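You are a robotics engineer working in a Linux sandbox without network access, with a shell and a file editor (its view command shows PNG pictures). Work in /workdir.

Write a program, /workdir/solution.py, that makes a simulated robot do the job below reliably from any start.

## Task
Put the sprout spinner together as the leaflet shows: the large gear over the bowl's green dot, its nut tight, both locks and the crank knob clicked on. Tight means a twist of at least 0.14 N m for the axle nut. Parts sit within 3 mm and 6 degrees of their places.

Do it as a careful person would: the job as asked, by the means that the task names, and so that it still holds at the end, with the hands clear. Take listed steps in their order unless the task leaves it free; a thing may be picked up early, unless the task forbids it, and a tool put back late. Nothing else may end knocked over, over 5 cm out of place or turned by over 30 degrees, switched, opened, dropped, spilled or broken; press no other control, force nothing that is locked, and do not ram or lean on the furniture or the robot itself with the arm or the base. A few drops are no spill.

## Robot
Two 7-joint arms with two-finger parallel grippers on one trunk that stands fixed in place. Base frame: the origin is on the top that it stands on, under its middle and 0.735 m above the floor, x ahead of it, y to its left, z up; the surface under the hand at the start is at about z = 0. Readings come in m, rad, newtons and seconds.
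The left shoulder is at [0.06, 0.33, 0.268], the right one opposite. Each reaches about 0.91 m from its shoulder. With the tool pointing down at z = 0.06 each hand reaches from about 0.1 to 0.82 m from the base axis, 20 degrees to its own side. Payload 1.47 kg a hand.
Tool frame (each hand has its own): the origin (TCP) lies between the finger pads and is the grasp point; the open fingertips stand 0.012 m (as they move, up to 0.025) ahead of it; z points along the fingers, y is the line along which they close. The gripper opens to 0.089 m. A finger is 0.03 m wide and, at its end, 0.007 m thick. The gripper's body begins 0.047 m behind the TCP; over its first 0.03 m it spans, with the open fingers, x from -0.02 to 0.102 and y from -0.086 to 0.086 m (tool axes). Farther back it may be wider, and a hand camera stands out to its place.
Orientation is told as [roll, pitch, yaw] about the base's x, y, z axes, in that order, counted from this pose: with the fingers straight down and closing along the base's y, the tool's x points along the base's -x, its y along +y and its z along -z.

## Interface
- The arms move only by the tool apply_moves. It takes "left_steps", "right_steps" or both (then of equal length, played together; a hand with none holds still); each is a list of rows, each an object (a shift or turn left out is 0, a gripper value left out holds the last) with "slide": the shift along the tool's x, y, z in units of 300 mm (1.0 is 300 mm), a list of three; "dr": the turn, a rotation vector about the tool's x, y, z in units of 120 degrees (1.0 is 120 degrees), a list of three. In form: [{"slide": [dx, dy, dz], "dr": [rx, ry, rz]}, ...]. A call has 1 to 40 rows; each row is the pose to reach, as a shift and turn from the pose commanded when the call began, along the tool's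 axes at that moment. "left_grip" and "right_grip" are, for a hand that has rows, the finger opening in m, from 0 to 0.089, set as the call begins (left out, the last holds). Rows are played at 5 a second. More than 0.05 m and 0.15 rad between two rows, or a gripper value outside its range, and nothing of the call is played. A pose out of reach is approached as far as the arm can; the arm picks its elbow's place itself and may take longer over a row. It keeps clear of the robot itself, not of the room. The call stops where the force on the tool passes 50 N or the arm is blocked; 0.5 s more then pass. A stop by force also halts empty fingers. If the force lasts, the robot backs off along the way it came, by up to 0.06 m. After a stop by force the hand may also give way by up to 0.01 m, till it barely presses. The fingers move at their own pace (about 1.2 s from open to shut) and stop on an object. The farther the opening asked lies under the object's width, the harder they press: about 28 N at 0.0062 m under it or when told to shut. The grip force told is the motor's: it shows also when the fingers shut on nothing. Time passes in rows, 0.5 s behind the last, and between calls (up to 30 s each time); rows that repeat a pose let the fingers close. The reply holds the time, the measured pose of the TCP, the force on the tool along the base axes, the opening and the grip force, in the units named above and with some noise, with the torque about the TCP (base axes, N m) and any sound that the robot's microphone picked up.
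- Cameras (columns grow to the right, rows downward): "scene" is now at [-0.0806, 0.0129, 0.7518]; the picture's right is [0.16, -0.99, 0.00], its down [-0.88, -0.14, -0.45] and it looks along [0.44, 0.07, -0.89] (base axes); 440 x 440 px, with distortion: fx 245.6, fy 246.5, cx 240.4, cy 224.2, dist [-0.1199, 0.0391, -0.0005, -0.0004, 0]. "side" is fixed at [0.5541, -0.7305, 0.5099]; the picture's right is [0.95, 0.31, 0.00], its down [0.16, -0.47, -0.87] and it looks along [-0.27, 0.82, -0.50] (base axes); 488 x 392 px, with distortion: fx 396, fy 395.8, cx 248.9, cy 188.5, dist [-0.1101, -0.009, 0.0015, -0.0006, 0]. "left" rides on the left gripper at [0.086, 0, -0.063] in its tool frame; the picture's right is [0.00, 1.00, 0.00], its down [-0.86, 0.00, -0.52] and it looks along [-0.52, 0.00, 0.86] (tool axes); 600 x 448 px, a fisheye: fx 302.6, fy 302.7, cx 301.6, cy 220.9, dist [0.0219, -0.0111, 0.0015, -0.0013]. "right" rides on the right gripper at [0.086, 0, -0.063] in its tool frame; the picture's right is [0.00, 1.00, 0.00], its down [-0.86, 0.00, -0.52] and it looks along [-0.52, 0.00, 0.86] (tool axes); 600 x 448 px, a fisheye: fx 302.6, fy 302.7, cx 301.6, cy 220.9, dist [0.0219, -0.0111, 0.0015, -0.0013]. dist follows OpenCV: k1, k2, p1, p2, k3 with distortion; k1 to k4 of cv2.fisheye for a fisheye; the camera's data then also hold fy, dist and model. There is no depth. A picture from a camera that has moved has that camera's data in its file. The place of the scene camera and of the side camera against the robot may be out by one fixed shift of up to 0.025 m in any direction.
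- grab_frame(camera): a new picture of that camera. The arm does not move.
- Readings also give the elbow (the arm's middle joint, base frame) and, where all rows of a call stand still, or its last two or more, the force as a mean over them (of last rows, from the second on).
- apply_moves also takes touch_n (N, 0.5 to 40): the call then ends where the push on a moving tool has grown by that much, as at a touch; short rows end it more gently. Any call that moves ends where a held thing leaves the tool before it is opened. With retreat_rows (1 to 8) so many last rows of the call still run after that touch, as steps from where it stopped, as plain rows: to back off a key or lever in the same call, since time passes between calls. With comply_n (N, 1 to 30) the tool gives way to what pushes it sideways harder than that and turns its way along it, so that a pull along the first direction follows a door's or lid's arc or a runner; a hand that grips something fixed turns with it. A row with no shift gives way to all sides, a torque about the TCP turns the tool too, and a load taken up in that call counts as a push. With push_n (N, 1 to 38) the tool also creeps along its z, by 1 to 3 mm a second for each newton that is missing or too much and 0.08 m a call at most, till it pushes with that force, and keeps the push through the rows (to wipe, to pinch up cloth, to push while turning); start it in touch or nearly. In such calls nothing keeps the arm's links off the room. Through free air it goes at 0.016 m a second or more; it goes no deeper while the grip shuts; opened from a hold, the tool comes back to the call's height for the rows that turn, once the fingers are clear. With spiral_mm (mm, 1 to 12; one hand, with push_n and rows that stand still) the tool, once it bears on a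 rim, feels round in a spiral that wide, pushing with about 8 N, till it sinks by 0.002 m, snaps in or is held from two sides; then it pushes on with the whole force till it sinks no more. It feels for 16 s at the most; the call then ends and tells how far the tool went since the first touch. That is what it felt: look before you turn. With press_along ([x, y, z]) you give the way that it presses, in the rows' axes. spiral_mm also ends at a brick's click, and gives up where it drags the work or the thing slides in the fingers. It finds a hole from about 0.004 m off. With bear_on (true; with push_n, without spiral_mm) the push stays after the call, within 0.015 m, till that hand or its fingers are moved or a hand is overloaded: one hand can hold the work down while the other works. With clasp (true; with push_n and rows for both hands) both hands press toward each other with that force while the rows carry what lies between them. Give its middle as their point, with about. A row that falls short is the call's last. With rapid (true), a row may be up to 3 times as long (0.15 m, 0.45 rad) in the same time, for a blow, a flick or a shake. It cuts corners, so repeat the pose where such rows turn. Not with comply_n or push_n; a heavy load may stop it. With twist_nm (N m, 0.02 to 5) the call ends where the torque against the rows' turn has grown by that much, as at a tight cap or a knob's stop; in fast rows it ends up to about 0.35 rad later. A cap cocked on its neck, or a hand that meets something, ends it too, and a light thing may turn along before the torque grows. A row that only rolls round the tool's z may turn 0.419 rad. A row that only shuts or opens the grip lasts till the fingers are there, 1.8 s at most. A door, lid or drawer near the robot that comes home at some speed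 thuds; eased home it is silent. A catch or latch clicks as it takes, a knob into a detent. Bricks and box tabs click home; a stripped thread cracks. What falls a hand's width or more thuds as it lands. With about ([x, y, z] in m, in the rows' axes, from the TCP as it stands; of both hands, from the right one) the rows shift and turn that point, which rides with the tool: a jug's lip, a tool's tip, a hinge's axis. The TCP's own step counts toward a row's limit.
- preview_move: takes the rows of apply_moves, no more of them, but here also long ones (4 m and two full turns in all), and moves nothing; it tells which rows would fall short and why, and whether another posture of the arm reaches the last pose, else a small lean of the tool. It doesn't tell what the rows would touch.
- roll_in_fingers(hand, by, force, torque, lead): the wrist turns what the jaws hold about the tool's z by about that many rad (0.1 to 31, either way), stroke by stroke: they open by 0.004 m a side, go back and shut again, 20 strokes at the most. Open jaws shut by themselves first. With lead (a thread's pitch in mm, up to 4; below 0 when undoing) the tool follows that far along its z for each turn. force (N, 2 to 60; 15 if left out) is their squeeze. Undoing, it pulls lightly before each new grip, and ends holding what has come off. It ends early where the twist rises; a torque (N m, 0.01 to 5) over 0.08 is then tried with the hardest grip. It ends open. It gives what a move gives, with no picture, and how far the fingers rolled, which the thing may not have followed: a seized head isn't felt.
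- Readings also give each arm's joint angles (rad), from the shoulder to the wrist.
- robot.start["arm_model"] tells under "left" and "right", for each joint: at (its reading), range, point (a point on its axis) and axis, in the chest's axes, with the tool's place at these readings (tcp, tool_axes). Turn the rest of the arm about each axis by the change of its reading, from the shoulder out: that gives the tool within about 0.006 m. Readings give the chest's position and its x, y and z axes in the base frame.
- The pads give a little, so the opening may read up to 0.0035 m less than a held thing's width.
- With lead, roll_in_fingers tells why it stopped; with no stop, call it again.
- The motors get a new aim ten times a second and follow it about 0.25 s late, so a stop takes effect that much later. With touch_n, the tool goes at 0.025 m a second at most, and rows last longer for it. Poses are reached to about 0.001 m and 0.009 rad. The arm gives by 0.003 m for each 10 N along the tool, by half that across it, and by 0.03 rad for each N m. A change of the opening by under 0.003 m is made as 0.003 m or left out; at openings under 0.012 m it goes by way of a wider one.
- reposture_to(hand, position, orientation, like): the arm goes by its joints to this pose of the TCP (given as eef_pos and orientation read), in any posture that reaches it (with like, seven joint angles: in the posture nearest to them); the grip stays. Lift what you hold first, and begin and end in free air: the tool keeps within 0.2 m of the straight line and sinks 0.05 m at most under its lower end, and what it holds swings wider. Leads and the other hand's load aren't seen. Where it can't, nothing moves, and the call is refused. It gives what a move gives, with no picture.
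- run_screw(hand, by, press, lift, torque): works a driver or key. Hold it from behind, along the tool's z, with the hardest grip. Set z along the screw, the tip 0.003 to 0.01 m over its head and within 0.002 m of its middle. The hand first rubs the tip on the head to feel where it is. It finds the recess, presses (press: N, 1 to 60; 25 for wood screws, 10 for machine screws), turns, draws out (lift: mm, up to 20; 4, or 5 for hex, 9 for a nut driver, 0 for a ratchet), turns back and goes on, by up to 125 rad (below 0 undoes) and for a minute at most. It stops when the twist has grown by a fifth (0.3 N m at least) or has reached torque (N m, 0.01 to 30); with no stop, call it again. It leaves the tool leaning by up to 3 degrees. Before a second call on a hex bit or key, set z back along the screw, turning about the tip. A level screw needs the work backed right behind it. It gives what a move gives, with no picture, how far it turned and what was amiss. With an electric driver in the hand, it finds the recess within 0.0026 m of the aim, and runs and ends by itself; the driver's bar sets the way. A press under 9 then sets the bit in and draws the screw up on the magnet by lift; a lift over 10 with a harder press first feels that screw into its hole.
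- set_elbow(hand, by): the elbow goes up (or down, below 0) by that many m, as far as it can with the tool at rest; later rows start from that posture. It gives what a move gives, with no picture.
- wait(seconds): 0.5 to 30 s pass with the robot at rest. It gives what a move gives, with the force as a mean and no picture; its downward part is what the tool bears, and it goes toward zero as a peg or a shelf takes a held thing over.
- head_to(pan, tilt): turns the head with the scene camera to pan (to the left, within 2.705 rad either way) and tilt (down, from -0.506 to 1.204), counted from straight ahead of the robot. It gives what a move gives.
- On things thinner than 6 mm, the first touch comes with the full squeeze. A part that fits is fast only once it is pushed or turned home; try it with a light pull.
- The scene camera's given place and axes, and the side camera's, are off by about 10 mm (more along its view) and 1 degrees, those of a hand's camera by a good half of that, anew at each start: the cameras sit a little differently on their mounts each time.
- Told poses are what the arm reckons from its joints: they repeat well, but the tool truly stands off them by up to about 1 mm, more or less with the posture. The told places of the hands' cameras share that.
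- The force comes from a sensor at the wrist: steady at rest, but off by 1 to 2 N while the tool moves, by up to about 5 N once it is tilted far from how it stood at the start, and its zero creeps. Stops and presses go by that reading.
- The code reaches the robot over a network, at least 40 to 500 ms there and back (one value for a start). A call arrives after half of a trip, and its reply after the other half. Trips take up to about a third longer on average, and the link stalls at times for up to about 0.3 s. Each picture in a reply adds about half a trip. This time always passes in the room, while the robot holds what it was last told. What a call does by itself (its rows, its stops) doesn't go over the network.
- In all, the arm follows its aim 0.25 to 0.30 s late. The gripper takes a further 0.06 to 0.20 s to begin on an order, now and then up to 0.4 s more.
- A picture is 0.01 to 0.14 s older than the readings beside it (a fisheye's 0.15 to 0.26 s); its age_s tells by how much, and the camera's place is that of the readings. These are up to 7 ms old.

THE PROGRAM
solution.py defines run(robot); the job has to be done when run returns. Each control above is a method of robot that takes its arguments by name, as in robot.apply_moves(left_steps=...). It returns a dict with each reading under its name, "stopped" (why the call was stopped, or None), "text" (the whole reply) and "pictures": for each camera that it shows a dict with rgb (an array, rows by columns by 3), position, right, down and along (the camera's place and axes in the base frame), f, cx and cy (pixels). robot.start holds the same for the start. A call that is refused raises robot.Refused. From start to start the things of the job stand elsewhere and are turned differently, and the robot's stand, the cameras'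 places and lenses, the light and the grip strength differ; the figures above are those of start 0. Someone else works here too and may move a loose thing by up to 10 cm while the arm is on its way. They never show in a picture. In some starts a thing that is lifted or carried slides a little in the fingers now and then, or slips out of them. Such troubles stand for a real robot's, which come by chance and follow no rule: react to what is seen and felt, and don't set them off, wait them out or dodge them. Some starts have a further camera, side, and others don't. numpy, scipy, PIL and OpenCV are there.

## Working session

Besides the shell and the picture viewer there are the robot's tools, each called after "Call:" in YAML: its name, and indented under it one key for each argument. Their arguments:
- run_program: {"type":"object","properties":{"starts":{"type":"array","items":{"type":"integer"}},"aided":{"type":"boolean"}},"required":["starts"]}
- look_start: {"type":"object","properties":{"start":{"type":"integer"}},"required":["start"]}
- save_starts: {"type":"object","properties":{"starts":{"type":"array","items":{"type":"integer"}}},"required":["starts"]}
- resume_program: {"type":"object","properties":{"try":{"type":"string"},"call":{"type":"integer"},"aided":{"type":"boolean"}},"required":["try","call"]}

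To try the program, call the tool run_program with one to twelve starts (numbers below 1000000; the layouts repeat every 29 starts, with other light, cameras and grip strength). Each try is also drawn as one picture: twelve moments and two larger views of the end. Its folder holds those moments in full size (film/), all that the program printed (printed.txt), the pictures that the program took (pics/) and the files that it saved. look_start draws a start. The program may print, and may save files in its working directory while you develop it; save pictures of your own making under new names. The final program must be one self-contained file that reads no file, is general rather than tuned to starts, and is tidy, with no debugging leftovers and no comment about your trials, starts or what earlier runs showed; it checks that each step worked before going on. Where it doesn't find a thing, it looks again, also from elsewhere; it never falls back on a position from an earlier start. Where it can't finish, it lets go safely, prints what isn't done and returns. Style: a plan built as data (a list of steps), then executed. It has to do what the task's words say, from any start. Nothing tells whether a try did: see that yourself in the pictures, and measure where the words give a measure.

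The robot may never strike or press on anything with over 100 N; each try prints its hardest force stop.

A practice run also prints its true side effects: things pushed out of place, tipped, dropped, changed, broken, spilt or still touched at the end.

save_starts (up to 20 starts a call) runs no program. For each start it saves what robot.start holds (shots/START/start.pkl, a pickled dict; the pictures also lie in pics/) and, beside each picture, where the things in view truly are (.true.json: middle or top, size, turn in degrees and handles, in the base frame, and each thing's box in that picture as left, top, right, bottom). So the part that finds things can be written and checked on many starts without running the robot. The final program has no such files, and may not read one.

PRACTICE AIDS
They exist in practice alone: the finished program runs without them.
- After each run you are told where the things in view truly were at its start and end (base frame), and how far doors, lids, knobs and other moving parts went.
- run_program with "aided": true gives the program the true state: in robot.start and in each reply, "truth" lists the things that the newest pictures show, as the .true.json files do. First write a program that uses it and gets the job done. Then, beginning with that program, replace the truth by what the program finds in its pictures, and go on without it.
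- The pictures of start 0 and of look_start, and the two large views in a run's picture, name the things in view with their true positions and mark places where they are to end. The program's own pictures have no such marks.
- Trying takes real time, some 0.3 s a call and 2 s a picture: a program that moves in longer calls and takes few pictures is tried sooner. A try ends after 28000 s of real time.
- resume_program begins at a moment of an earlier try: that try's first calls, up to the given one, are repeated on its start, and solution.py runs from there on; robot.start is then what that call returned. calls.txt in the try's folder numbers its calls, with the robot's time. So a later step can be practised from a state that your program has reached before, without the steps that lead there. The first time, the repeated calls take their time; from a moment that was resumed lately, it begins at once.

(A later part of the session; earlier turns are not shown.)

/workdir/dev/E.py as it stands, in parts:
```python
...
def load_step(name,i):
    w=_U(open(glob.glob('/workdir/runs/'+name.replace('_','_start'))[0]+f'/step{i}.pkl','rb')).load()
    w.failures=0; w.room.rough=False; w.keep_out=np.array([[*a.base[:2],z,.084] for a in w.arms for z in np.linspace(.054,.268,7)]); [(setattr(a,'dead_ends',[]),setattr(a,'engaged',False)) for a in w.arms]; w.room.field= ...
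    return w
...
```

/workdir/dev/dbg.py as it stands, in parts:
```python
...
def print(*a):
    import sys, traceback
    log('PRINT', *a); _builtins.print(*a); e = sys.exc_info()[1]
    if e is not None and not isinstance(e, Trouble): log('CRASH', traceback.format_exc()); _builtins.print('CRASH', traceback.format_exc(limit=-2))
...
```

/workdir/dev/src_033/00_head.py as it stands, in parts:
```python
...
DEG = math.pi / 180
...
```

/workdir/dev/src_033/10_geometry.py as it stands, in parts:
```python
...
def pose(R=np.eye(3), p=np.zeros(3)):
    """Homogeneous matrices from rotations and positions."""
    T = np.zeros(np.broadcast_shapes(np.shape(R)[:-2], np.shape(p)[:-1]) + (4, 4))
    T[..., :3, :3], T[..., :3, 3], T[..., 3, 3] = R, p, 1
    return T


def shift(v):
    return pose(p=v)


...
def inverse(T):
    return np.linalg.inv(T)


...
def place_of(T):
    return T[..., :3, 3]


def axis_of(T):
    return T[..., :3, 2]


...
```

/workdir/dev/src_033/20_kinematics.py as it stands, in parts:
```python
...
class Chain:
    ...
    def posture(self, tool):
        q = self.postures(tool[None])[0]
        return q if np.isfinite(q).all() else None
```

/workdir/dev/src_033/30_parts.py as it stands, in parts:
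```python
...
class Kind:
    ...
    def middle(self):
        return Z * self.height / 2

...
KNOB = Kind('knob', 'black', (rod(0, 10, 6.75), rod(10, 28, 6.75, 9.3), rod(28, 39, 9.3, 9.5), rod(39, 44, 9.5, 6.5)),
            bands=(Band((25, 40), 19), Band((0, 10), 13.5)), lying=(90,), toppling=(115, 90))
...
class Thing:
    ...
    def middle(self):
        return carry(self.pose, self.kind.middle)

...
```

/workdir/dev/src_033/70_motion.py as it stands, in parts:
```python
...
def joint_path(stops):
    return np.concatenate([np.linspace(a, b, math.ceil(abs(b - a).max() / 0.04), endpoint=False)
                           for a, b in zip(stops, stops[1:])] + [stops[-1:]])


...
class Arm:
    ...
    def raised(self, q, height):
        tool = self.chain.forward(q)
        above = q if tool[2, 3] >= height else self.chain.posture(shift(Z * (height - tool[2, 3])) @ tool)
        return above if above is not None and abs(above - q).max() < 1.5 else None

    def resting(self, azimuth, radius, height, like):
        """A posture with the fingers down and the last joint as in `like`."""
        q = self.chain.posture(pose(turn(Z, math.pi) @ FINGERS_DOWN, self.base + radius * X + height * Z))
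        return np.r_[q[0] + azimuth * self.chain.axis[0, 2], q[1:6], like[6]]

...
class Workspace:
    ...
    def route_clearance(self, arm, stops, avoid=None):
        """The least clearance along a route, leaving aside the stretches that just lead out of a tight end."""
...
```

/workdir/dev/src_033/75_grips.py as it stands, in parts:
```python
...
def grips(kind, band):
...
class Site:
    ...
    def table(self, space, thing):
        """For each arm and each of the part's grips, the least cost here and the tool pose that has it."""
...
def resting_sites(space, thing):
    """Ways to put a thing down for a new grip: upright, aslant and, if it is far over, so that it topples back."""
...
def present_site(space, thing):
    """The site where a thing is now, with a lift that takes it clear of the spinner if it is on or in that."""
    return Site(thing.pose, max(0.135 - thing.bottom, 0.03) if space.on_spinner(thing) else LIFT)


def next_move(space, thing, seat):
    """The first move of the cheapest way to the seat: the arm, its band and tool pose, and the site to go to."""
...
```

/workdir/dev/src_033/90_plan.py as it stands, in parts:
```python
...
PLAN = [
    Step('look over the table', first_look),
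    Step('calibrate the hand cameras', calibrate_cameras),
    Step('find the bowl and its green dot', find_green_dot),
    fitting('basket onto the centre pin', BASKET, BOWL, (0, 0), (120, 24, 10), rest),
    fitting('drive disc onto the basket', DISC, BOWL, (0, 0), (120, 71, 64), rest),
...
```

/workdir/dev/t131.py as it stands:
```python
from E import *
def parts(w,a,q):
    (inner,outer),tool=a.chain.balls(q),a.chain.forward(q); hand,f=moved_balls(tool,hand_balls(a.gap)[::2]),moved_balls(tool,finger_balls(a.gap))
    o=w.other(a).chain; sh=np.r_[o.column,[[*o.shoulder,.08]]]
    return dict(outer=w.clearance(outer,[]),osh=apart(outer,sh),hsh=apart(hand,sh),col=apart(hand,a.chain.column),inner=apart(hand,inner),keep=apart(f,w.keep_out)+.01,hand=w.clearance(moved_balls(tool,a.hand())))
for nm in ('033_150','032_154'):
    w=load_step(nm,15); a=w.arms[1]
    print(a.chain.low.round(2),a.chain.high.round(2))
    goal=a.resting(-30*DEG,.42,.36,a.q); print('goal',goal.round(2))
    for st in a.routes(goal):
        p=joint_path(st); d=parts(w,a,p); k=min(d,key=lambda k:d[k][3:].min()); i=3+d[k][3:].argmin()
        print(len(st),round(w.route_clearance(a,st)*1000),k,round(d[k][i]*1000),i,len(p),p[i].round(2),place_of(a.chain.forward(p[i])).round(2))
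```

```bash
cd /workdir/dev; ls ../runs/029_start129/*.pkl | grep step | tr '\n' ' '; cat > t134.py <<'E'
from E import *
def lean(G): return f'{math.atan2(-(G[:3,2]@np.cross(G[:3,1],Z)),-G[2,2])/DEG:.0f}'
seat=[s for s in PLAN if s.text.startswith('click the knob')][0].arguments[0]
for nm,i in (('029_129',11),('029_130',11),('028_119',11),('027_26',11),('032_154',14),('033_150',14)):
    try: w=load_step(nm,i)
    except Exception as e: print(nm,e); continue
    k=[t for t in w.loose if t.kind is KNOB][0]
    print(nm,'bowl',w.mounted[0].middle.round(3),'knob',k.middle.round(3),'pin',place_of(seat.pose(w)).round(3))
    for hi in (3.05,1.75):
        for a in w.arms: a.chain.high[0]=hi
        site=seat.site(w); c,tools=site.table(w,k); G=np.concatenate([grips(KNOB,b)[0] for b in KNOB.bands]); L=np.array([int(lean(g)) for g in G])
        print('  hi',hi,'seat',' '.join(f'{l}:{c[:,L==l].min():.1f}' for l in sorted(set(L)) if np.isfinite(c[:,L==l].min())))
        c2,_=present_site(w,k).table(w,k)
        print('         here',' '.join(f'{l}:{c2[:,L==l].min():.1f}' for l in sorted(set(L)) if np.isfinite(c2[:,L==l].min())))
        try:
            arm,band,tool,s=next_move(w,k,site); print('         ->',arm.name,lean(inverse(k.pose)@tool),'SEAT' if s is site else 'relay')
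        except Trouble as e: print('         ',e)
E
python t134.py; sed -n 60,171p src/30_parts.py
```

```text
../runs/029_start129/step10.pkl ../runs/029_start129/step11.pkl ../runs/029_start129/step12.pkl ../runs/029_start129/step3.pkl ../runs/029_start129/step4.pkl ../runs/029_start129/step5.pkl ../runs/029_start129/step6.pkl ../runs/029_start129/step7.pkl ../runs/029_start129/step8.pkl ../runs/029_start129/step9.pkl 029_129 bowl [ 0.327 -0.111  0.043] knob [ 0.439 -0.459  0.02 ] pin [ 0.258 -0.098  0.1  ]
  hi 3.05 seat -90:4.1 -60:1.7 -45:0.8 -30:0.3 -15:0.2 0:0.0 15:0.2 30:0.3 45:0.8 60:2.3
         here -135:1.3 -120:0.3 -105:0.2 -90:0.0 -75:0.6 -60:2.4 -30:5.5 60:2.4 75:0.6 90:0.2 105:0.2 120:1.3 135:2.9
         -> right -90 SEAT
  hi 1.75 seat -60:1.7 -45:0.8 -30:0.3 -15:0.2 0:0.0 15:0.2 30:0.3 45:0.8 60:2.3
         here -135:1.3 -120:0.3 -105:0.2 -90:0.0 -75:0.6 -60:2.4 -30:5.5 60:2.4 75:0.6 90:0.2 105:0.2 120:1.3 135:2.9
         -> right -60 SEAT
029_130 bowl [ 0.282 -0.204  0.043] knob [ 0.131 -0.501  0.01 ] pin [ 0.209 -0.201  0.1  ]
  hi 3.05 seat -75:3.7 -60:2.7 -30:0.3 -15:0.2 0:0.9 15:0.2 30:0.4 45:1.2 60:2.7 75:4.4
         here -120:0.7 -105:1.6 -90:2.5 -60:3.1 -45:2.2 -30:2.4 60:3.1 90:2.5 105:1.6 120:0.5 135:0.8 150:2.5
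         -> right -30 SEAT
  hi 1.75 seat -30:0.3 -15:0.2 0:0.9 15:0.2 30:0.4 45:1.2
         here -120:0.7 -105:1.6 -90:2.5 -60:3.1 -45:2.2 -30:2.4 60:3.1 90:2.5 105:1.6 120:0.5 135:0.8 150:2.5
         -> right -30 SEAT
028_119 bowl [ 0.264 -0.154  0.043] knob [ 0.19  -0.557  0.02 ] pin [ 0.192 -0.167  0.1  ]
  hi 3.05 seat -90:1.9 -75:2.3 -30:0.3 -15:0.2 0:0.6 15:0.2 30:0.4 45:1.2 75:2.9
         here -135:1.5 -120:0.4 -105:0.2 -90:0.1 -75:0.5 -60:0.7 -45:0.8 -30:1.5 60:0.7 75:0.5 90:0.1 105:0.2 120:0.4 135:0.6 150:0.9
         -> right -90 SEAT
  hi 1.75 seat -30:0.3 -15:0.2 0:0.6 15:0.2 30:0.4 45:1.2
         here -135:1.5 -120:0.4 -105:0.2 -90:0.1 -75:0.5 -60:0.7 -45:0.8 -30:1.5 60:0.7 75:0.5 90:0.1 105:0.2 120:0.4 135:0.6 150:0.9
          no grip on the knob leads to its seat
027_26 bowl [0.29  0.107 0.043] knob [ 0.309 -0.13   0.02 ] pin [0.222 0.122 0.1  ]
  hi 3.05 seat -90:3.8 -75:3.3 -60:2.8 -45:1.8 -30:0.3 -15:0.2 0:0.0 15:0.2 30:0.5 45:1.4 60:2.8 75:3.5
         here -120:0.6 -105:0.2 -90:0.0 -75:0.2 -60:1.2 -45:2.0 60:1.2 75:0.2 90:0.0 105:0.2 120:0.3 135:0.8
         -> left -90 SEAT
  hi 1.75 seat -45:1.8 -30:0.3 -15:0.2 0:0.0 15:0.2 30:0.5 45:1.4
         here -120:0.6 -105:0.2 -90:0.0 -75:0.2 -60:1.2 -45:2.0 60:1.2 75:0.2 90:0.0 105:0.2 120:0.3 135:0.8
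          no grip on the knob leads to its seat
032_154 bowl [ 0.261 -0.208  0.043] knob [ 0.225 -0.632  0.02 ] pin [ 0.191 -0.193  0.1  ]
  hi 3.05 seat -75:3.7 -60:1.6 -45:1.1 -30:0.4 -15:0.5 0:1.0 15:0.5 30:0.4 45:1.1 60:2.5 75:4.4
         here -120:0.4 -105:0.2 -90:0.0 -75:0.3 -60:0.6 -45:0.8 -30:1.0 45:1.7 60:0.6 75:0.3 90:0.0 105:0.2 120:0.4 135:0.7 150:1.1
         -> right -30 SEAT
  hi 1.75 seat -60:1.6 -45:1.1 -30:0.4 -15:0.5 0:1.0 15:0.5 30:0.4 45:1.1
         here -120:0.4 -105:0.2 -90:0.0 -75:0.3 -60:0.6 -45:0.8 -30:1.0 45:1.7 60:0.6 75:0.3 90:0.0 105:0.2 120:0.4 135:0.7 150:1.1
         -> right -30 SEAT
033_150 bowl [ 0.265 -0.214  0.043] knob [ 0.317 -0.351  0.009] pin [ 0.198 -0.2    0.1  ]
  hi 3.05 seat -90:3.0 -75:1.5 -60:0.9 -45:0.5 -30:0.4 -15:0.4 0:0.9 15:0.4 30:0.4 45:1.0 60:3.5 75:3.4
         here 60:0.4 75:0.2 90:0.8
         -> right 75 SEAT
  hi 1.75 seat -75:1.5 -60:0.9 -45:0.5 -30:0.4 -15:0.4 0:0.9 15:0.4 30:0.4 45:1.0
         here 60:0.4 75:0.2 90:0.8
         -> right 75 relay
    marks: tuple = ()
    lying: tuple = ()
    toppling: tuple = (180, 180)
    eared: bool = False

    def skin(self):
        """Points on the part's edges, as balls without a size."""
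        points = np.concatenate([s.rims[0].reshape(-1, 3) for s in self.solids + self.metal])
        return np.c_[points, np.zeros(len(points))]

    def height(self):
        return max(s.z[1] for s in self.solids) * MM

    def middle(self):
        return Z * self.height / 2

    def radius(self):
        return max(max(s.r) for s in self.solids) * MM

    def extent(self):
        return length(self.skin[:, :3] - self.middle).max()

    @property
    def small(self):
        return self.radius < 0.02

    @property
    def wide(self):
        return self.radius > 0.05

    @property
    def teeth(self):
        return max([ring.teeth for ring in self.rings], default=0)

    def distance(self, points):
        return np.min([s.distance(points) for s in self.solids + self.metal], 0)

    def shows(self, points, eye):
        """Which points on the part the part itself does not hide from the eye."""
        sight = points + np.array([2.5, 5, 9, 14, 22])[:, None, None] * MM * unit(eye - points)
        return np.all([solid.distance(sight) > -0.4 * MM for solid in self.solids], (0, 1))


EARS = ((92, 0), (-92, 0))
AXLE = (0, -48)
CRANK = (25, 0)
GREEN_DOT = np.array([0, -72, 44]) * MM
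BOWL_MOUTH = rod(85, 85.5, 73)

BOWL = Kind('bowl', 'white',
            (rod(0, 85.5, 64, 79, wall=5.3), *[rod(79.5, 85.5, 0.5, at=(x, 0), core=(12, 11)) for x in (-90, 90)]),
            rings=(Ring(85.5, 79), Ring(85.5, 73.7)),
            metal=tuple(rod(85.5, 103, 3.75, at=ear) for ear in EARS), eared=True)
BASKET = Kind('basket', 'green', (rod(0, 60, 56, 67, wall=4), rod(0, 4, 56), rod(0, 20, 8.8), rod(20, 26, 4.3)),
              bands=(Band((5, 20), 17.6),), rings=(Ring(60, 67), Ring(60, 63.3), Ring(20, 9)))
DISC = Kind('drive disc', 'white', (rod(6, 10, 67), rod(0, 6, 60), rod(10, 20, 7.5)),
            bands=(Band((22, 46), 9.4),), rings=(Ring(9.8, 67), Ring(45.8, 4.7)), metal=(rod(20, 46, 4.6),))
LID = Kind('lid', 'blue',
           (rod(0, 2.4, 79), rod(2.4, 4, 79, 77.6), rod(4, 29, 1, at=(0, 33), core=(24, 5)),
            *[rod(0, 4, 11, at=ear) for ear in EARS], rod(0, 4, 0.5, core=(88, 8.5))),
           bands=(Band((6, 29), 12, at=(0, 33)),), rings=(Ring(4, 5.5), *[Ring(4, 4.7, ear) for ear in EARS]),
           metal=(rod(4, 17.5, 5, at=AXLE), rod(17.5, 29, 3.4, at=AXLE)), marks=((*AXLE, 19, 4.5),), eared=True)
LOCK = Kind('lock', 'red', (rod(0, 18, 9), rod(18, 20, 9, 7.3)),
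            bands=(Band((0, 18), 18),), lying=(90,), toppling=(115, 90),
            rings=(Ring(18, 9), Ring(20, 7.3), Ring(0, 9), Ring(0, 4.5)))
SMALL_GEAR = Kind('small gear', 'yellow', (rod(0, 8, 14.5), rod(8, 19, 9.4)),
                  bands=(Band((8, 19), 18.8), Band((0, 8), 29)), lying=(112,), toppling=(45, 0),
                  rings=(Ring(19, 9.4), Ring(19, 4.5), Ring(0, 5), *[Ring(z, 15, teeth=10, depth=5.4) for z in (0, 8)]))
LARGE_GEAR = Kind('large gear', 'orange', (rod(0, 8, 37), rod(8, 14, 11)),
                  bands=(Band((0, 8), 74.4),), lying=(-168.5, 90), toppling=(72, 0),
                  rings=(Ring(14, 11), Ring(14, 5), Ring(0, 5.5),
                         *[Ring(z, 37.3, teeth=28, depth=5.2) for z in (0, 8)]),
                  metal=(rod(8, 21, 3, at=CRANK),), marks=((*CRANK, 10, 2.8), (*CRANK, 21, 3)))
NUT = Kind('nut', 'white', (rod(12, 24.3, 12.3), rod(24.3, 26, 12.3, 11), rod(0, 12, 6.75)),
           bands=(Band((12, 24.3), 24.8),), lying=(90, 65), toppling=(115, 90),
           rings=(Ring(24.3, 12.3), Ring(12, 12.3), Ring(0, 6.75), Ring(0, 3.6)))
KNOB = Kind('knob', 'black', (rod(0, 10, 6.75), rod(10, 28, 6.75, 9.3), rod(28, 39, 9.3, 9.5), rod(39, 44, 9.5, 6.5)),
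            bands=(Band((25, 40), 19), Band((0, 10), 13.5)), lying=(90,), toppling=(115, 90))
PARTS = (BOWL, BASKET, LID, LARGE_GEAR, DISC, SMALL_GEAR, LOCK, LOCK, NUT, KNOB)
CLICKING = (LOCK, KNOB)


@dataclass(eq=False)
class Thing:
    """A part or a fixture at its pose.

    The pose of a part that has `fallen` is only a guess, and a close look has made sure of one that is `certain`. One
    with no `tries` left is searched for anew.
    """
    kind: Kind
    pose: np.ndarray
    fallen: bool = False
    certain: bool = False
    tries: int = 3

    @property
    def middle(self):
        return carry(self.pose, self.kind.middle)

    @property
    def box(self):
        points = carry(self.pose, self.kind.skin[:, :3])
        return points.min(0), points.max(0)

    @property
    def bottom(self):
        return self.box[0][2]
```

```bash
cd /workdir/dev; cat > t135.py <<'E'
from E import *
from t131 import parts
E
sed -i 's/^for nm in (/for nm in () if __name__!="__main__" else (/' t131.py
cat >> t135.py <<'E'
for nm,i in (('033_150',15),('032_154',15),('029_129',12),('029_130',12),('028_119',12),('027_26',12)):
    w=load_step(nm,i); a=max(w.arms,key=lambda a:a.q[0]); w.link.reading[a.name+'_finger_gap']=.031
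    print(nm,a.name,a.q.round(2),place_of(a.tool).round(3),axis_of(a.tool).round(2))
    for h in (.2,.25,.33):
        T=shift(Z*(h-a.tool[2,3]))@a.tool; out=[]
        for d in np.arange(0,.41,.05):
            q=a.chain.posture(shift(d*X)@T)
            if q is None: out.append('--'); continue
            p=parts(w,a,q[None]); k=min(p,key=lambda k:p[k].min()); out.append(f'{q[0]:.2f}/{q[3]:.2f}/{q[4]:.1f}:{k}{p[k].min()*1000:.0f}')
        print('  ',h,' '.join(out))
E
python t135.py
```

```text
033_150 right [ 2.18  0.36  0.18  2.67 -0.62  1.74 -0.01] [ 0.113 -0.185  0.125] [ 0.98 -0.18  0.03]
   0.2 2.41/2.73/-0.6:keep23 2.27/2.85/-0.7:outer30 2.08/2.95/-0.9:outer19 1.84/3.03/-1.2:hand-7 1.55/3.05/-1.4:hand-8 1.26/3.02/-1.7:hand-10 1.01/2.95/-1.9:hand-0 -- --
   0.25 2.44/2.73/-0.6:keep23 2.31/2.86/-0.7:keep33 2.13/2.97/-0.9:outer28 1.88/3.06/-1.2:hand2 1.57/3.10/-1.4:hand18 1.24/3.07/-1.7:hand26 0.98/2.98/-1.9:hand33 -- --
   0.33 2.48/2.67/-0.7:keep35 2.37/2.80/-0.8:hand43 2.20/2.92/-1.0:hand32 1.95/3.03/-1.3:hand34 1.59/3.08/-1.5:hand53 1.21/3.04/-1.7:outer80 0.93/2.95/-1.9:outer80 -- --
032_154 right [ 2.33  0.3   0.17  2.74 -0.64  1.7  -0.02] [ 0.109 -0.186  0.128] [ 1.   -0.02  0.02]
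   0.2 2.56/2.80/-0.6:keep13 2.42/2.94/-0.7:keep24 2.24/3.06/-0.9:hand20 -- -- -- -- -- --
   0.25 2.58/2.80/-0.6:keep13 2.47/2.94/-0.8:keep24 2.30/3.08/-0.9:inner28 -- -- -- -- -- --
   0.33 2.64/2.73/-0.7:keep26 2.54/2.88/-0.8:keep36 2.40/3.02/-1.0:inner40 -- -- -- -- -- --
029_129 right [ 2.08  0.19  0.2   2.95 -1.15  1.6   0.01] [ 0.176 -0.121  0.127] [ 0.96  0.28 -0.  ]
   0.2 2.35/3.06/-1.1:col54 -- -- -- -- -- -- -- --
   0.25 2.40/3.09/-1.1:inner52 -- -- -- -- -- -- -- --
   0.33 2.48/3.03/-1.2:hand51 -- -- -- -- -- -- -- --
029_130 right [ 2.3   0.23  0.18  2.83 -0.67  1.66 -0.02] [ 0.131 -0.192  0.131] [1. 0. 0.]
   0.2 2.54/2.89/-0.6:keep9 2.39/3.03/-0.8:col22 -- -- -- -- -- -- --
   0.25 2.58/2.89/-0.7:keep9 2.45/3.03/-0.8:inner20 -- -- -- -- -- -- --
   0.33 2.64/2.81/-0.7:keep22 2.54/2.96/-0.9:inner34 2.37/3.11/-1.2:inner37 -- -- 0.78/3.11/-2.0:inner76 -- -- --
028_119 right [ 2.31  0.3   0.2   2.75 -0.7   1.69 -0.02] [ 0.108 -0.172  0.127] [1.   0.05 0.01]
   0.2 2.56/2.81/-0.7:keep24 2.43/2.95/-0.8:keep35 2.24/3.08/-1.0:hand25 -- -- -- -- -- --
   0.25 2.60/2.81/-0.7:keep24 2.48/2.96/-0.8:keep35 2.31/3.10/-1.0:hand31 -- -- -- -- -- --
   0.33 2.65/2.75/-0.8:keep36 2.55/2.89/-0.9:keep46 2.40/3.04/-1.1:inner45 -- -- -- -- -- --
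027_26 left [ 2.08  0.29  0.24  2.75 -0.92  1.69 -0.04] [0.136 0.128 0.126] [ 1.   -0.07 -0.01]
   0.2 2.37/2.82/-0.9:hand35 2.20/2.94/-1.0:outer32 1.97/3.03/-1.3:hand24 1.68/3.08/-1.5:hand-17 1.37/3.07/-1.8:hand-9 -- -- -- --
   0.25 2.40/2.83/-0.9:hand29 2.24/2.95/-1.1:outer41 2.01/3.06/-1.3:hand33 1.69/3.12/-1.5:hand1 1.33/3.10/-1.8:hand11 -- -- -- --
   0.33 2.45/2.78/-1.0:hand18 2.30/2.91/-1.1:hand34 2.06/3.02/-1.3:hand36 1.70/3.08/-1.5:hand45 1.29/3.06/-1.8:hand68 0.98/2.97/-2.0:outer80 -- -- --
```

```bash
cd /workdir/dev; cat > t136.py <<'E'
from E import *
from t131 import parts
S=[]
for nm,i in (('033_150',15),('032_154',15),('029_129',12),('029_130',12),('028_119',12),('027_26',12)):
    w=load_step(nm,i); a=max(w.arms,key=lambda a:a.q[0]); w.link.reading[a.name+'_finger_gap']=.031; S.append((w,a))
for r in (.14,.16,.18,.2):
  for h in (.25,.3,.36,.45,.55):
    out=[]
    for w,a in S:
        goal=a.resting(0,.42,.36,a.q); best=(-1,'')
        try: tuck=a.resting(0,r,h,a.q)
        except Exception: out.append('--'); continue
        for leave in (.18,.25,.33):
            up=a.raised(a.q,leave)
            if up is None: continue
            st=[a.q,up,np.r_[up[0],tuck[1:]],np.r_[min(1,goal[0]),tuck[1:]],goal]
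            c=w.route_clearance(a,st); p=parts(w,a,joint_path(st[1:])); k=min(p,key=lambda k:p[k].min())
            best=max(best,(c,f'{c*1000:4.0f}@{leave:.2f}{k:5s}'))
        out.append(best[1])
    print(r,h,' | '.join(out), tuck.round(2))
E
python t136.py
```

```text
0.14 0.25   12@0.18keep  |    7@0.18keep  |   25@0.18keep  |   -3@0.18keep  |   13@0.18keep  |   29@0.18keep  [-0.   -1.32  0.    2.81 -0.    1.65 -0.04]
0.14 0.3   23@0.18keep  |   13@0.18keep  |   23@0.18hand  |    3@0.18keep  |   21@0.18keep  |   24@0.25hand  [-0.   -1.24  0.    2.64 -0.    1.74 -0.04]
0.14 0.36   16@0.25hand  |   14@0.18keep  |   16@0.18hand  |    7@0.18keep  |   16@0.18hand  |   16@0.25hand  [-0.   -1.14  0.    2.43 -0.    1.85 -0.04]
0.14 0.45    5@0.25hand  |    4@0.18hand  |    4@0.25hand  |    5@0.25hand  |    5@0.33hand  |    5@0.33hand  [-0.   -0.96  0.    2.09 -0.    2.02 -0.04]
0.14 0.55   -8@0.25hand  |   -8@0.18hand  |   -8@0.25hand  |   -8@0.25hand  |   -8@0.33hand  |   -8@0.33hand  [-0.   -0.73  0.    1.62  0.    2.25 -0.04]
0.16 0.25   10@0.18hand  |    9@0.18keep  |   10@0.18hand  |   -1@0.18keep  |   10@0.18hand  |   10@0.25hand  [-0.   -1.23  0.    2.79 -0.    1.58 -0.04]
0.16 0.3    4@0.33hand  |    3@0.18hand  |    3@0.18hand  |    4@0.18hand  |    4@0.33hand  |    4@0.33hand  [-0.   -1.16  0.    2.62 -0.    1.68 -0.04]
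0.16 0.36   -4@0.33hand  |   -4@0.18hand  |   -4@0.18hand  |   -4@0.25hand  |   -4@0.33hand  |   -4@0.33hand  [-0.   -1.07  0.    2.42 -0.    1.8  -0.04]
0.16 0.45  -15@0.33hand  |  -16@0.18hand  |  -16@0.18hand  |  -15@0.25hand  |  -15@0.33hand  |  -15@0.33hand  [-0.   -0.91  0.    2.07  0.    1.98 -0.04]
0.16 0.55  -28@0.33hand  |  -28@0.18hand  |  -28@0.25hand  |  -28@0.25hand  |  -28@0.33hand  |  -28@0.33hand  [-0.   -0.68  0.    1.61  0.    2.22 -0.04]
0.18 0.25  -10@0.33hand  |  -10@0.18hand  |  -10@0.18hand  |  -10@0.18hand  |  -10@0.33hand  |  -10@0.33hand  [-0.   -1.13  0.    2.76 -0.    1.51 -0.04]
0.18 0.3  -16@0.33hand  |  -17@0.18hand  |  -17@0.18hand  |  -16@0.18hand  |  -16@0.33hand  |  -16@0.33hand  [-0.   -1.08  0.    2.6  -0.    1.62 -0.04]
0.18 0.36  -24@0.33hand  |  -24@0.18hand  |  -24@0.18hand  |  -24@0.18hand  |  -24@0.33hand  |  -24@0.33hand  [-0.   -1.01  0.    2.4   0.    1.75 -0.04]
0.18 0.45  -35@0.33hand  |  -36@0.18hand  |  -36@0.18hand  |  -35@0.18hand  |  -35@0.33hand  |  -35@0.33hand  [-0.   -0.86  0.    2.05  0.    1.94 -0.04]
0.18 0.55  -48@0.33hand  |  -48@0.18hand  |  -48@0.18hand  |  -48@0.18hand  |  -48@0.33hand  |  -48@0.33hand  [-0.   -0.63  0.    1.59  0.    2.19 -0.04]
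0.2 0.25  -30@0.33hand  |  -30@0.18hand  |  -30@0.33hand  |  -30@0.18hand  |  -30@0.33hand  |  -30@0.33hand  [-0.   -1.04  0.    2.73 -0.    1.45 -0.04]
0.2 0.3  -36@0.33hand  |  -37@0.18hand  |  -37@0.33hand  |  -36@0.18hand  |  -36@0.33hand  |  -36@0.33hand  [-0.   -1.    0.    2.58  0.    1.57 -0.04]
0.2 0.36  -44@0.33hand  |  -44@0.18hand  |  -44@0.33hand  |  -44@0.18hand  |  -44@0.33hand  |  -44@0.33hand  [-0.   -0.94  0.    2.37  0.    1.71 -0.04]
0.2 0.45  -55@0.33hand  |  -56@0.18hand  |  -56@0.33hand  |  -55@0.18hand  |  -55@0.33hand  |  -55@0.33hand  [-0.   -0.8   0.    2.03  0.    1.91 -0.04]
0.2 0.55  -68@0.33hand  |  -68@0.18hand  |  -68@0.33hand  |  -68@0.18hand  |  -68@0.33hand  |  -68@0.33hand  [-0.   -0.58  0.    1.56  0.    2.16 -0.04]
```

```bash
cd /workdir/dev; cat > t137.py <<'E'
from E import *
def lean(G): return int(round(math.atan2(-(G[:3,2]@np.cross(G[:3,1],Z)),-G[2,2])/DEG))
seat=[s for s in PLAN if s.text.startswith('click the knob')][0].arguments[0]
G=np.concatenate([grips(KNOB,b)[0] for b in KNOB.bands]); HC=np.concatenate([grips(KNOB,b)[1] for b in KNOB.bands]); B=np.concatenate([[i]*len(grips(KNOB,b)[1]) for i,b in enumerate(KNOB.bands)]); L=np.array([lean(g) for g in G])
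for nm,i in (('028_119',11),('027_26',11),('033_150',14),('029_130',11)):
    w=load_step(nm,i); k=[t for t in w.loose if t.kind is KNOB][0]
    print(nm,'bowl',w.mounted[0].middle.round(3),'knob',k.middle.round(3),'axis',axis_of(k.pose).round(2),'pin',place_of(seat.pose(w)).round(3))
    for a in w.arms: a.chain.high[0]=1.75
    site=seat.site(w); c,tools=site.table(w,k); c2,_=present_site(w,k).table(w,k)
    rests=resting_sites(w,k); P=np.array([s.table(w,k)[0] for s in rests]); print('  rests',{tuple(place_of(s.pose).round(2)[:3]) for s in rests[::8]})
    for j in range(len(G)):
        if 25<abs(L[j])<65 and (np.isfinite(c[:,j]).any() or np.isfinite(c2[:,j]).any() or np.isfinite(P[:,:,j]).any()):
            print('  ',L[j],'band',B[j],'tcp',(place_of(G[j])*1000).round(),'hold %.1f'%HC[j],'seat',c[:,j].round(1),'here',c2[:,j].round(1),'rests',P[:,:,j].min(0).round(1))
E
python t137.py
```

```text
028_119 bowl [ 0.264 -0.154  0.043] knob [ 0.19  -0.557  0.02 ] axis [0.67 0.74 0.  ] pin [ 0.192 -0.167  0.1  ]
  rests {(np.float64(0.22), np.float64(0.06), np.float64(0.02)), (np.float64(0.31), np.float64(-0.59), np.float64(0.02))}
   -60 band 0 tcp [-23.   0.  35.] hold 1.2 seat [inf inf] here [inf 1.1] rests [0.4 0.4]
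   -60 band 0 tcp [-25.   0.  38.] hold 2.4 seat [inf inf] here [inf 0.7] rests [0.4 0.3]
   -60 band 0 tcp [-22.   0.  37.] hold 0.9 seat [inf inf] here [inf 1.8] rests [1.1 1.1]
   -45 band 0 tcp [-24.   0.  43.] hold 3.1 seat [inf inf] here [inf 0.8] rests [0.6 0.5]
   -45 band 0 tcp [-22.   0.  42.] hold 1.5 seat [inf inf] here [inf  1.] rests [0.8 0.8]
   -45 band 0 tcp [-21.   0.  40.] hold 1.1 seat [inf inf] here [inf 1.6] rests [1.4 1.4]
   -30 band 0 tcp [-21.   0.  47.] hold 2.4 seat [inf inf] here [inf 1.5] rests [1.2 1. ]
   -30 band 0 tcp [-19.   0.  44.] hold 1.3 seat [inf inf] here [inf 2.5] rests [1.6 1.6]
   -30 band 0 tcp [-18.   0.  43.] hold 1.0 seat [inf inf] here [inf inf] rests [2.3 2.3]
   -30 band 0 tcp [-7.  0. 44.] hold 0.5 seat [0.4 0.3] here [inf inf] rests [inf inf]
   30 band 0 tcp [ 7.  0. 44.] hold 0.5 seat [0.4 0.4] here [inf inf] rests [inf inf]
   45 band 0 tcp [10.  0. 43.] hold 0.5 seat [1.2 1.4] here [inf inf] rests [inf inf]
   45 band 0 tcp [24.  0. 43.] hold 3.1 seat [inf inf] here [inf inf] rests [1.3 1.9]
   60 band 0 tcp [22.  0. 37.] hold 0.9 seat [inf inf] here [inf 1.8] rests [1. 1.]
   60 band 0 tcp [25.  0. 38.] hold 2.4 seat [inf inf] here [inf 0.7] rests [0.3 0.3]
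   60 band 0 tcp [23.  0. 35.] hold 1.2 seat [inf inf] here [inf 1.1] rests [0.3 0.3]
   -60 band 1 tcp [-25.   0.   8.] hold 5.6 seat [inf inf] here [inf 0.8] rests [0.4 0.4]
   -60 band 1 tcp [-23.   0.   8.] hold 4.4 seat [inf inf] here [inf 1.2] rests [0.4 0.4]
   -60 band 1 tcp [-21.   0.   9.] hold 4.1 seat [inf inf] here [inf 1.9] rests [1.1 1.1]
   -45 band 1 tcp [-24.   0.  14.] hold 6.1 seat [inf inf] here [inf 0.9] rests [0.6 0.5]
   -45 band 1 tcp [-22.   0.  13.] hold 4.6 seat [inf inf] here [inf 1.1] rests [0.8 0.6]
   -45 band 1 tcp [-21.   0.  13.] hold 4.2 seat [inf inf] here [inf 1.7] rests [1.4 1.2]
   -30 band 1 tcp [-21.   0.  16.] hold 5.5 seat [inf inf] here [inf 1.6] rests [1. 1.]
   -30 band 1 tcp [-19.   0.  16.] hold 4.4 seat [inf inf] here [inf 2.5] rests [1.6 1.5]
   -30 band 1 tcp [-18.   0.  16.] hold 4.1 seat [inf inf] here [inf inf] rests [2.3 2.2]
   60 band 1 tcp [21.  0.  9.] hold 4.1 seat [inf inf] here [inf 1.9] rests [1. 1.]
   60 band 1 tcp [23.  0.  8.] hold 4.4 seat [inf inf] here [inf 1.2] rests [0.3 0.3]
   60 band 1 tcp [25.  0.  8.] hold 5.6 seat [inf inf] here [inf 0.8] rests [0.3 0.3]
027_26 bowl [0.29  0.107 0.043] knob [ 0.309 -0.13   0.02 ] axis [-0.21 -0.98 -0.  ] pin [0.222 0.122 0.1  ]
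  rests {(np.float64(0.22), np.float64(-0.13), np.float64(0.02)), (np.float64(0.36), np.float64(-0.13), np.float64(0.02))}
   -60 band 0 tcp [-23.   0.  35.] hold 1.2 seat [inf inf] here [2.6 1.9] rests [0.4 0.4]
   -60 band 0 tcp [-25.   0.  38.] hold 2.4 seat [inf inf] here [2.  1.4] rests [0.4 0.4]
   -60 band 0 tcp [-22.   0.  37.] hold 0.9 seat [inf inf] here [3.3 2.6] rests [1.1 1.1]
   -45 band 0 tcp [-24.   0.  43.] hold 3.1 seat [inf inf] here [inf 2.2] rests [1.  0.6]
   -45 band 0 tcp [-22.   0.  42.] hold 1.5 seat [inf inf] here [inf 2.7] rests [1.5 0.6]
   -45 band 0 tcp [-21.   0.  40.] hold 1.1 seat [inf inf] here [inf 3.3] rests [2.1 1.2]
   -45 band 0 tcp [-10.   0.  43.] hold 0.5 seat [1.8 2.2] here [inf inf] rests [inf inf]
   -30 band 0 tcp [-21.   0.  47.] hold 2.4 seat [2.1 inf] here [inf inf] rests [inf 1.3]
   -30 band 0 tcp [-19.   0.  44.] hold 1.3 seat [2.2 inf] here [inf inf] rests [inf  2.]
   -30 band 0 tcp [-18.   0.  43.] hold 1.0 seat [2.8 inf] here [inf inf] rests [inf 2.7]
   -30 band 0 tcp [-7.  0. 44.] hold 0.5 seat [0.3 0.5] here [inf inf] rests [inf inf]
   30 band 0 tcp [ 7.  0. 44.] hold 0.5 seat [inf 0.5] here [inf inf] rests [inf inf]
   30 band 0 tcp [18.  0. 43.] hold 1.0 seat [2.8 inf] here [inf inf] rests [inf inf]
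   30 band 0 tcp [21.  0. 47.] hold 2.4 seat [2.1 inf] here [inf inf] rests [inf inf]
   30 band 0 tcp [19.  0. 44.] hold 1.3 seat [2.2 inf] here [inf inf] rests [inf inf]
   45 band 0 tcp [10.  0. 43.] hold 0.5 seat [inf 1.4] here [inf inf] rests [inf inf]
   45 band 0 tcp [24.  0. 43.] hold 3.1 seat [inf inf] here [inf inf] rests [1.9 1.3]
   60 band 0 tcp [22.  0. 37.] hold 0.9 seat [inf inf] here [3.3 2.6] rests [1. 1.]
   60 band 0 tcp [25.  0. 38.] hold 2.4 seat [inf inf] here [2.  1.4] rests [0.3 0.3]
   60 band 0 tcp [23.  0. 35.] hold 1.2 seat [inf inf] here [2.6 1.9] rests [0.3 0.3]
   -60 band 1 tcp [-25.   0.   8.] hold 5.6 seat [inf inf] here [1.2 1.2] rests [0.3 0.4]
   -60 band 1 tcp [-23.   0.   8.] hold 4.4 seat [inf inf] here [1.9 1.6] rests [0.3 0.4]
   -60 band 1 tcp [-21.   0.   9.] hold 4.1 seat [inf inf] here [2.6 2.3] rests [1.  1.1]
   -45 band 1 tcp [-24.   0.  14.] hold 6.1 seat [inf inf] here [inf  2.] rests [0.8 0.6]
   -45 band 1 tcp [-22.   0.  13.] hold 4.6 seat [inf inf] here [inf 2.5] rests [0.8 0.6]
   -45 band 1 tcp [-21.   0.  13.] hold 4.2 seat [inf inf] here [inf 3.1] rests [1.4 1.2]
   -30 band 1 tcp [-21.   0.  16.] hold 5.5 seat [inf inf] here [inf inf] rests [2.2 1. ]
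   -30 band 1 tcp [-19.   0.  16.] hold 4.4 seat [inf inf] here [inf inf] rests [3.  1.5]
   -30 band 1 tcp [-18.   0.  16.] hold 4.1 seat [inf inf] here [inf inf] rests [4.6 2.2]
   45 band 1 tcp [24.  0. 14.] hold 6.1 seat [inf inf] here [inf inf] rests [2.  1.3]
   60 band 1 tcp [21.  0.  9.] hold 4.1 seat [inf inf] here [2.6 2.3] rests [1. 1.]
   60 band 1 tcp [23.  0.  8.] hold 4.4 seat [inf inf] here [1.9 1.6] rests [0.3 0.3]
   60 band 1 tcp [25.  0.  8.] hold 5.6 seat [inf inf] here [1.2 1.2] rests [0.3 0.3]
033_150 bowl [ 0.265 -0.214  0.043] knob [ 0.317 -0.351  0.009] axis [ 0.98 -0.22  0.  ] pin [ 0.198 -0.2    0.1  ]
  rests {(np.float64(0.4), np.float64(-0.43), np.float64(0.02)), (np.float64(0.23), np.float64(0.02), np.float64(0.02))}
   -60 band 0 tcp [-23.   0.  35.] hold 1.2 seat [inf 0.9] here [inf inf] rests [0.4 0.4]
   -60 band 0 tcp [-25.   0.  38.] hold 2.4 seat [inf 0.9] here [inf inf] rests [0.4 0.4]
   -60 band 0 tcp [-22.   0.  37.] hold 0.9 seat [inf 1.2] here [inf inf] rests [1.1 1.1]
   -45 band 0 tcp [-24.   0.  43.] hold 3.1 seat [2.2 0.5] here [inf inf] rests [0.9 0.6]
   -45 band 0 tcp [-22.   0.  42.] hold 1.5 seat [inf 0.5] here [inf inf] rests [0.9 0.7]
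   -45 band 0 tcp [-21.   0.  40.] hold 1.1 seat [inf 1.3] here [inf inf] rests [1.5 1.3]
   -30 band 0 tcp [-21.   0.  47.] hold 2.4 seat [2.2 0.4] here [inf inf] rests [1.3 1.1]
   -30 band 0 tcp [-19.   0.  44.] hold 1.3 seat [inf 0.5] here [inf inf] rests [1.6 1.5]
   -30 band 0 tcp [-18.   0.  43.] hold 1.0 seat [inf 1.1] here [inf inf] rests [2.3 2.1]
   -30 band 0 tcp [-7.  0. 44.] hold 0.5 seat [2.4 0.6] here [inf inf] rests [inf inf]
   30 band 0 tcp [ 7.  0. 44.] hold 0.5 seat [2.4 0.6] here [inf inf] rests [inf inf]
   30 band 0 tcp [18.  0. 43.] hold 1.0 seat [2.6 1.1] here [inf inf] rests [inf inf]
   30 band 0 tcp [21.  0. 47.] hold 2.4 seat [2.  0.4] here [inf inf] rests [inf inf]
   30 band 0 tcp [19.  0. 44.] hold 1.3 seat [2.  0.5] here [inf inf] rests [inf inf]
   45 band 0 tcp [10.  0. 43.] hold 0.5 seat [inf 1.1] here [inf inf] rests [inf inf]
   45 band 0 tcp [22.  0. 42.] hold 1.5 seat [inf  1.] here [inf inf] rests [inf inf]
   45 band 0 tcp [21.  0. 40.] hold 1.1 seat [inf 1.8] here [inf inf] rests [inf inf]
   45 band 0 tcp [24.  0. 43.] hold 3.1 seat [2.4 1. ] here [inf inf] rests [1.3 1.4]
   60 band 0 tcp [22.  0. 37.] hold 0.9 seat [inf inf] here [inf inf] rests [1. 1.]
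   60 band 0 tcp [25.  0. 38.] hold 2.4 seat [inf inf] here [inf 1.4] rests [0.3 0.3]
   60 band 0 tcp [23.  0. 35.] hold 1.2 seat [inf inf] here [inf inf] rests [0.3 0.3]
   -60 band 1 tcp [-25.   0.   8.] hold 5.6 seat [inf inf] here [inf inf] rests [0.4 0.4]
   -60 band 1 tcp [-23.   0.   8.] hold 4.4 seat [inf inf] here [inf inf] rests [0.4 0.4]
   -60 band 1 tcp [-21.   0.   9.] hold 4.1 seat [inf inf] here [inf inf] rests [1.1 1.1]
   -45 band 1 tcp [-24.   0.  14.] hold 6.1 seat [inf inf] here [inf inf] rests [0.9 0.7]
   -45 band 1 tcp [-22.   0.  13.] hold 4.6 seat [inf inf] here [inf inf] rests [1.  0.7]
   -45 band 1 tcp [-21.   0.  13.] hold 4.2 seat [inf inf] here [inf inf] rests [1.6 1.3]
   -30 band 1 tcp [-21.   0.  16.] hold 5.5 seat [inf inf] here [inf inf] rests [1.4 1.2]
   -30 band 1 tcp [-19.   0.  16.] hold 4.4 seat [inf inf] here [inf inf] rests [1.7 1.4]
   -30 band 1 tcp [-18.   0.  16.] hold 4.1 seat [inf inf] here [inf inf] rests [2.4 2. ]
   45 band 1 tcp [24.  0. 14.] hold 6.1 seat [inf inf] here [inf inf] rests [1.3 1.9]
   60 band 1 tcp [21.  0.  9.] hold 4.1 seat [inf inf] here [inf 1.3] rests [1. 1.]
   60 band 1 tcp [23.  0.  8.] hold 4.4 seat [inf inf] here [inf 0.5] rests [0.3 0.3]
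   60 band 1 tcp [25.  0.  8.] hold 5.6 seat [inf inf] here [inf 0.4] rests [0.3 0.3]
029_130 bowl [ 0.282 -0.204  0.043] knob [ 0.131 -0.501  0.01 ] axis [-1.    0.08  0.  ] pin [ 0.209 -0.201  0.1  ]
  rests {(np.float64(0.23), np.float64(0.01), np.float64(0.02)), (np.float64(0.31), np.float64(-0.59), np.float64(0.02))}
   -60 band 0 tcp [-23.   0.  35.] hold 1.2 seat [inf inf] here [inf inf] rests [0.4 0.4]
   -60 band 0 tcp [-25.   0.  38.] hold 2.4 seat [inf inf] here [inf 3.1] rests [0.4 0.3]
   -60 band 0 tcp [-22.   0.  37.] hold 0.9 seat [inf inf] here [inf inf] rests [1.1 1.1]
   -45 band 0 tcp [-24.   0.  43.] hold 3.1 seat [inf inf] here [inf 2.2] rests [0.9 0.5]
   -45 band 0 tcp [-22.   0.  42.] hold 1.5 seat [inf inf] here [inf 2.9] rests [1.  0.8]
   -45 band 0 tcp [-21.   0.  40.] hold 1.1 seat [inf inf] here [inf inf] rests [1.6 1.4]
   -30 band 0 tcp [-21.   0.  47.] hold 2.4 seat [inf 2.3] here [inf 2.4] rests [1.4 1. ]
   -30 band 0 tcp [-19.   0.  44.] hold 1.3 seat [inf 2.3] here [inf inf] rests [1.6 1.5]
   -30 band 0 tcp [-18.   0.  43.] hold 1.0 seat [inf 2.8] here [inf inf] rests [2.3 2.3]
   -30 band 0 tcp [-7.  0. 44.] hold 0.5 seat [0.4 0.3] here [inf inf] rests [inf inf]
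   30 band 0 tcp [ 7.  0. 44.] hold 0.5 seat [0.4 0.6] here [inf inf] rests [inf inf]
   30 band 0 tcp [18.  0. 43.] hold 1.0 seat [inf 2.8] here [inf inf] rests [inf inf]
   30 band 0 tcp [21.  0. 47.] hold 2.4 seat [inf 2.3] here [inf inf] rests [inf inf]
   30 band 0 tcp [19.  0. 44.] hold 1.3 seat [inf 2.3] here [inf inf] rests [inf inf]
   45 band 0 tcp [10.  0. 43.] hold 0.5 seat [1.2 1.9] here [inf inf] rests [inf inf]
   45 band 0 tcp [24.  0. 43.] hold 3.1 seat [inf inf] here [inf inf] rests [2.4 1.4]
   60 band 0 tcp [22.  0. 37.] hold 0.9 seat [inf inf] here [inf inf] rests [1.1 1. ]
   60 band 0 tcp [25.  0. 38.] hold 2.4 seat [inf inf] here [inf 3.1] rests [0.3 0.3]
   60 band 0 tcp [23.  0. 35.] hold 1.2 seat [inf inf] here [inf inf] rests [0.4 0.3]
   -60 band 1 tcp [-25.   0.   8.] hold 5.6 seat [inf inf] here [inf inf] rests [0.4 0.4]
   -60 band 1 tcp [-23.   0.   8.] hold 4.4 seat [inf inf] here [inf inf] rests [0.4 0.4]
   -60 band 1 tcp [-21.   0.   9.] hold 4.1 seat [inf inf] here [inf inf] rests [1.1 1.1]
   -45 band 1 tcp [-24.   0.  14.] hold 6.1 seat [inf inf] here [inf 2.6] rests [0.9 0.5]
   -45 band 1 tcp [-22.   0.  13.] hold 4.6 seat [inf inf] here [inf inf] rests [1.  0.8]
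   -45 band 1 tcp [-21.   0.  13.] hold 4.2 seat [inf inf] here [inf inf] rests [1.6 1.4]
   -30 band 1 tcp [-21.   0.  16.] hold 5.5 seat [inf inf] here [inf 2.6] rests [1.4 1. ]
   -30 band 1 tcp [-19.   0.  16.] hold 4.4 seat [inf inf] here [inf inf] rests [1.7 1.5]
   -30 band 1 tcp [-18.   0.  16.] hold 4.1 seat [inf inf] here [inf inf] rests [2.4 2.2]
   60 band 1 tcp [21.  0.  9.] hold 4.1 seat [inf inf] here [inf inf] rests [1. 1.]
   60 band 1 tcp [23.  0.  8.] hold 4.4 seat [inf inf] here [inf inf] rests [0.3 0.3]
   60 band 1 tcp [25.  0.  8.] hold 5.6 seat [inf inf] here [inf inf] rests [0.3 0.3]
```

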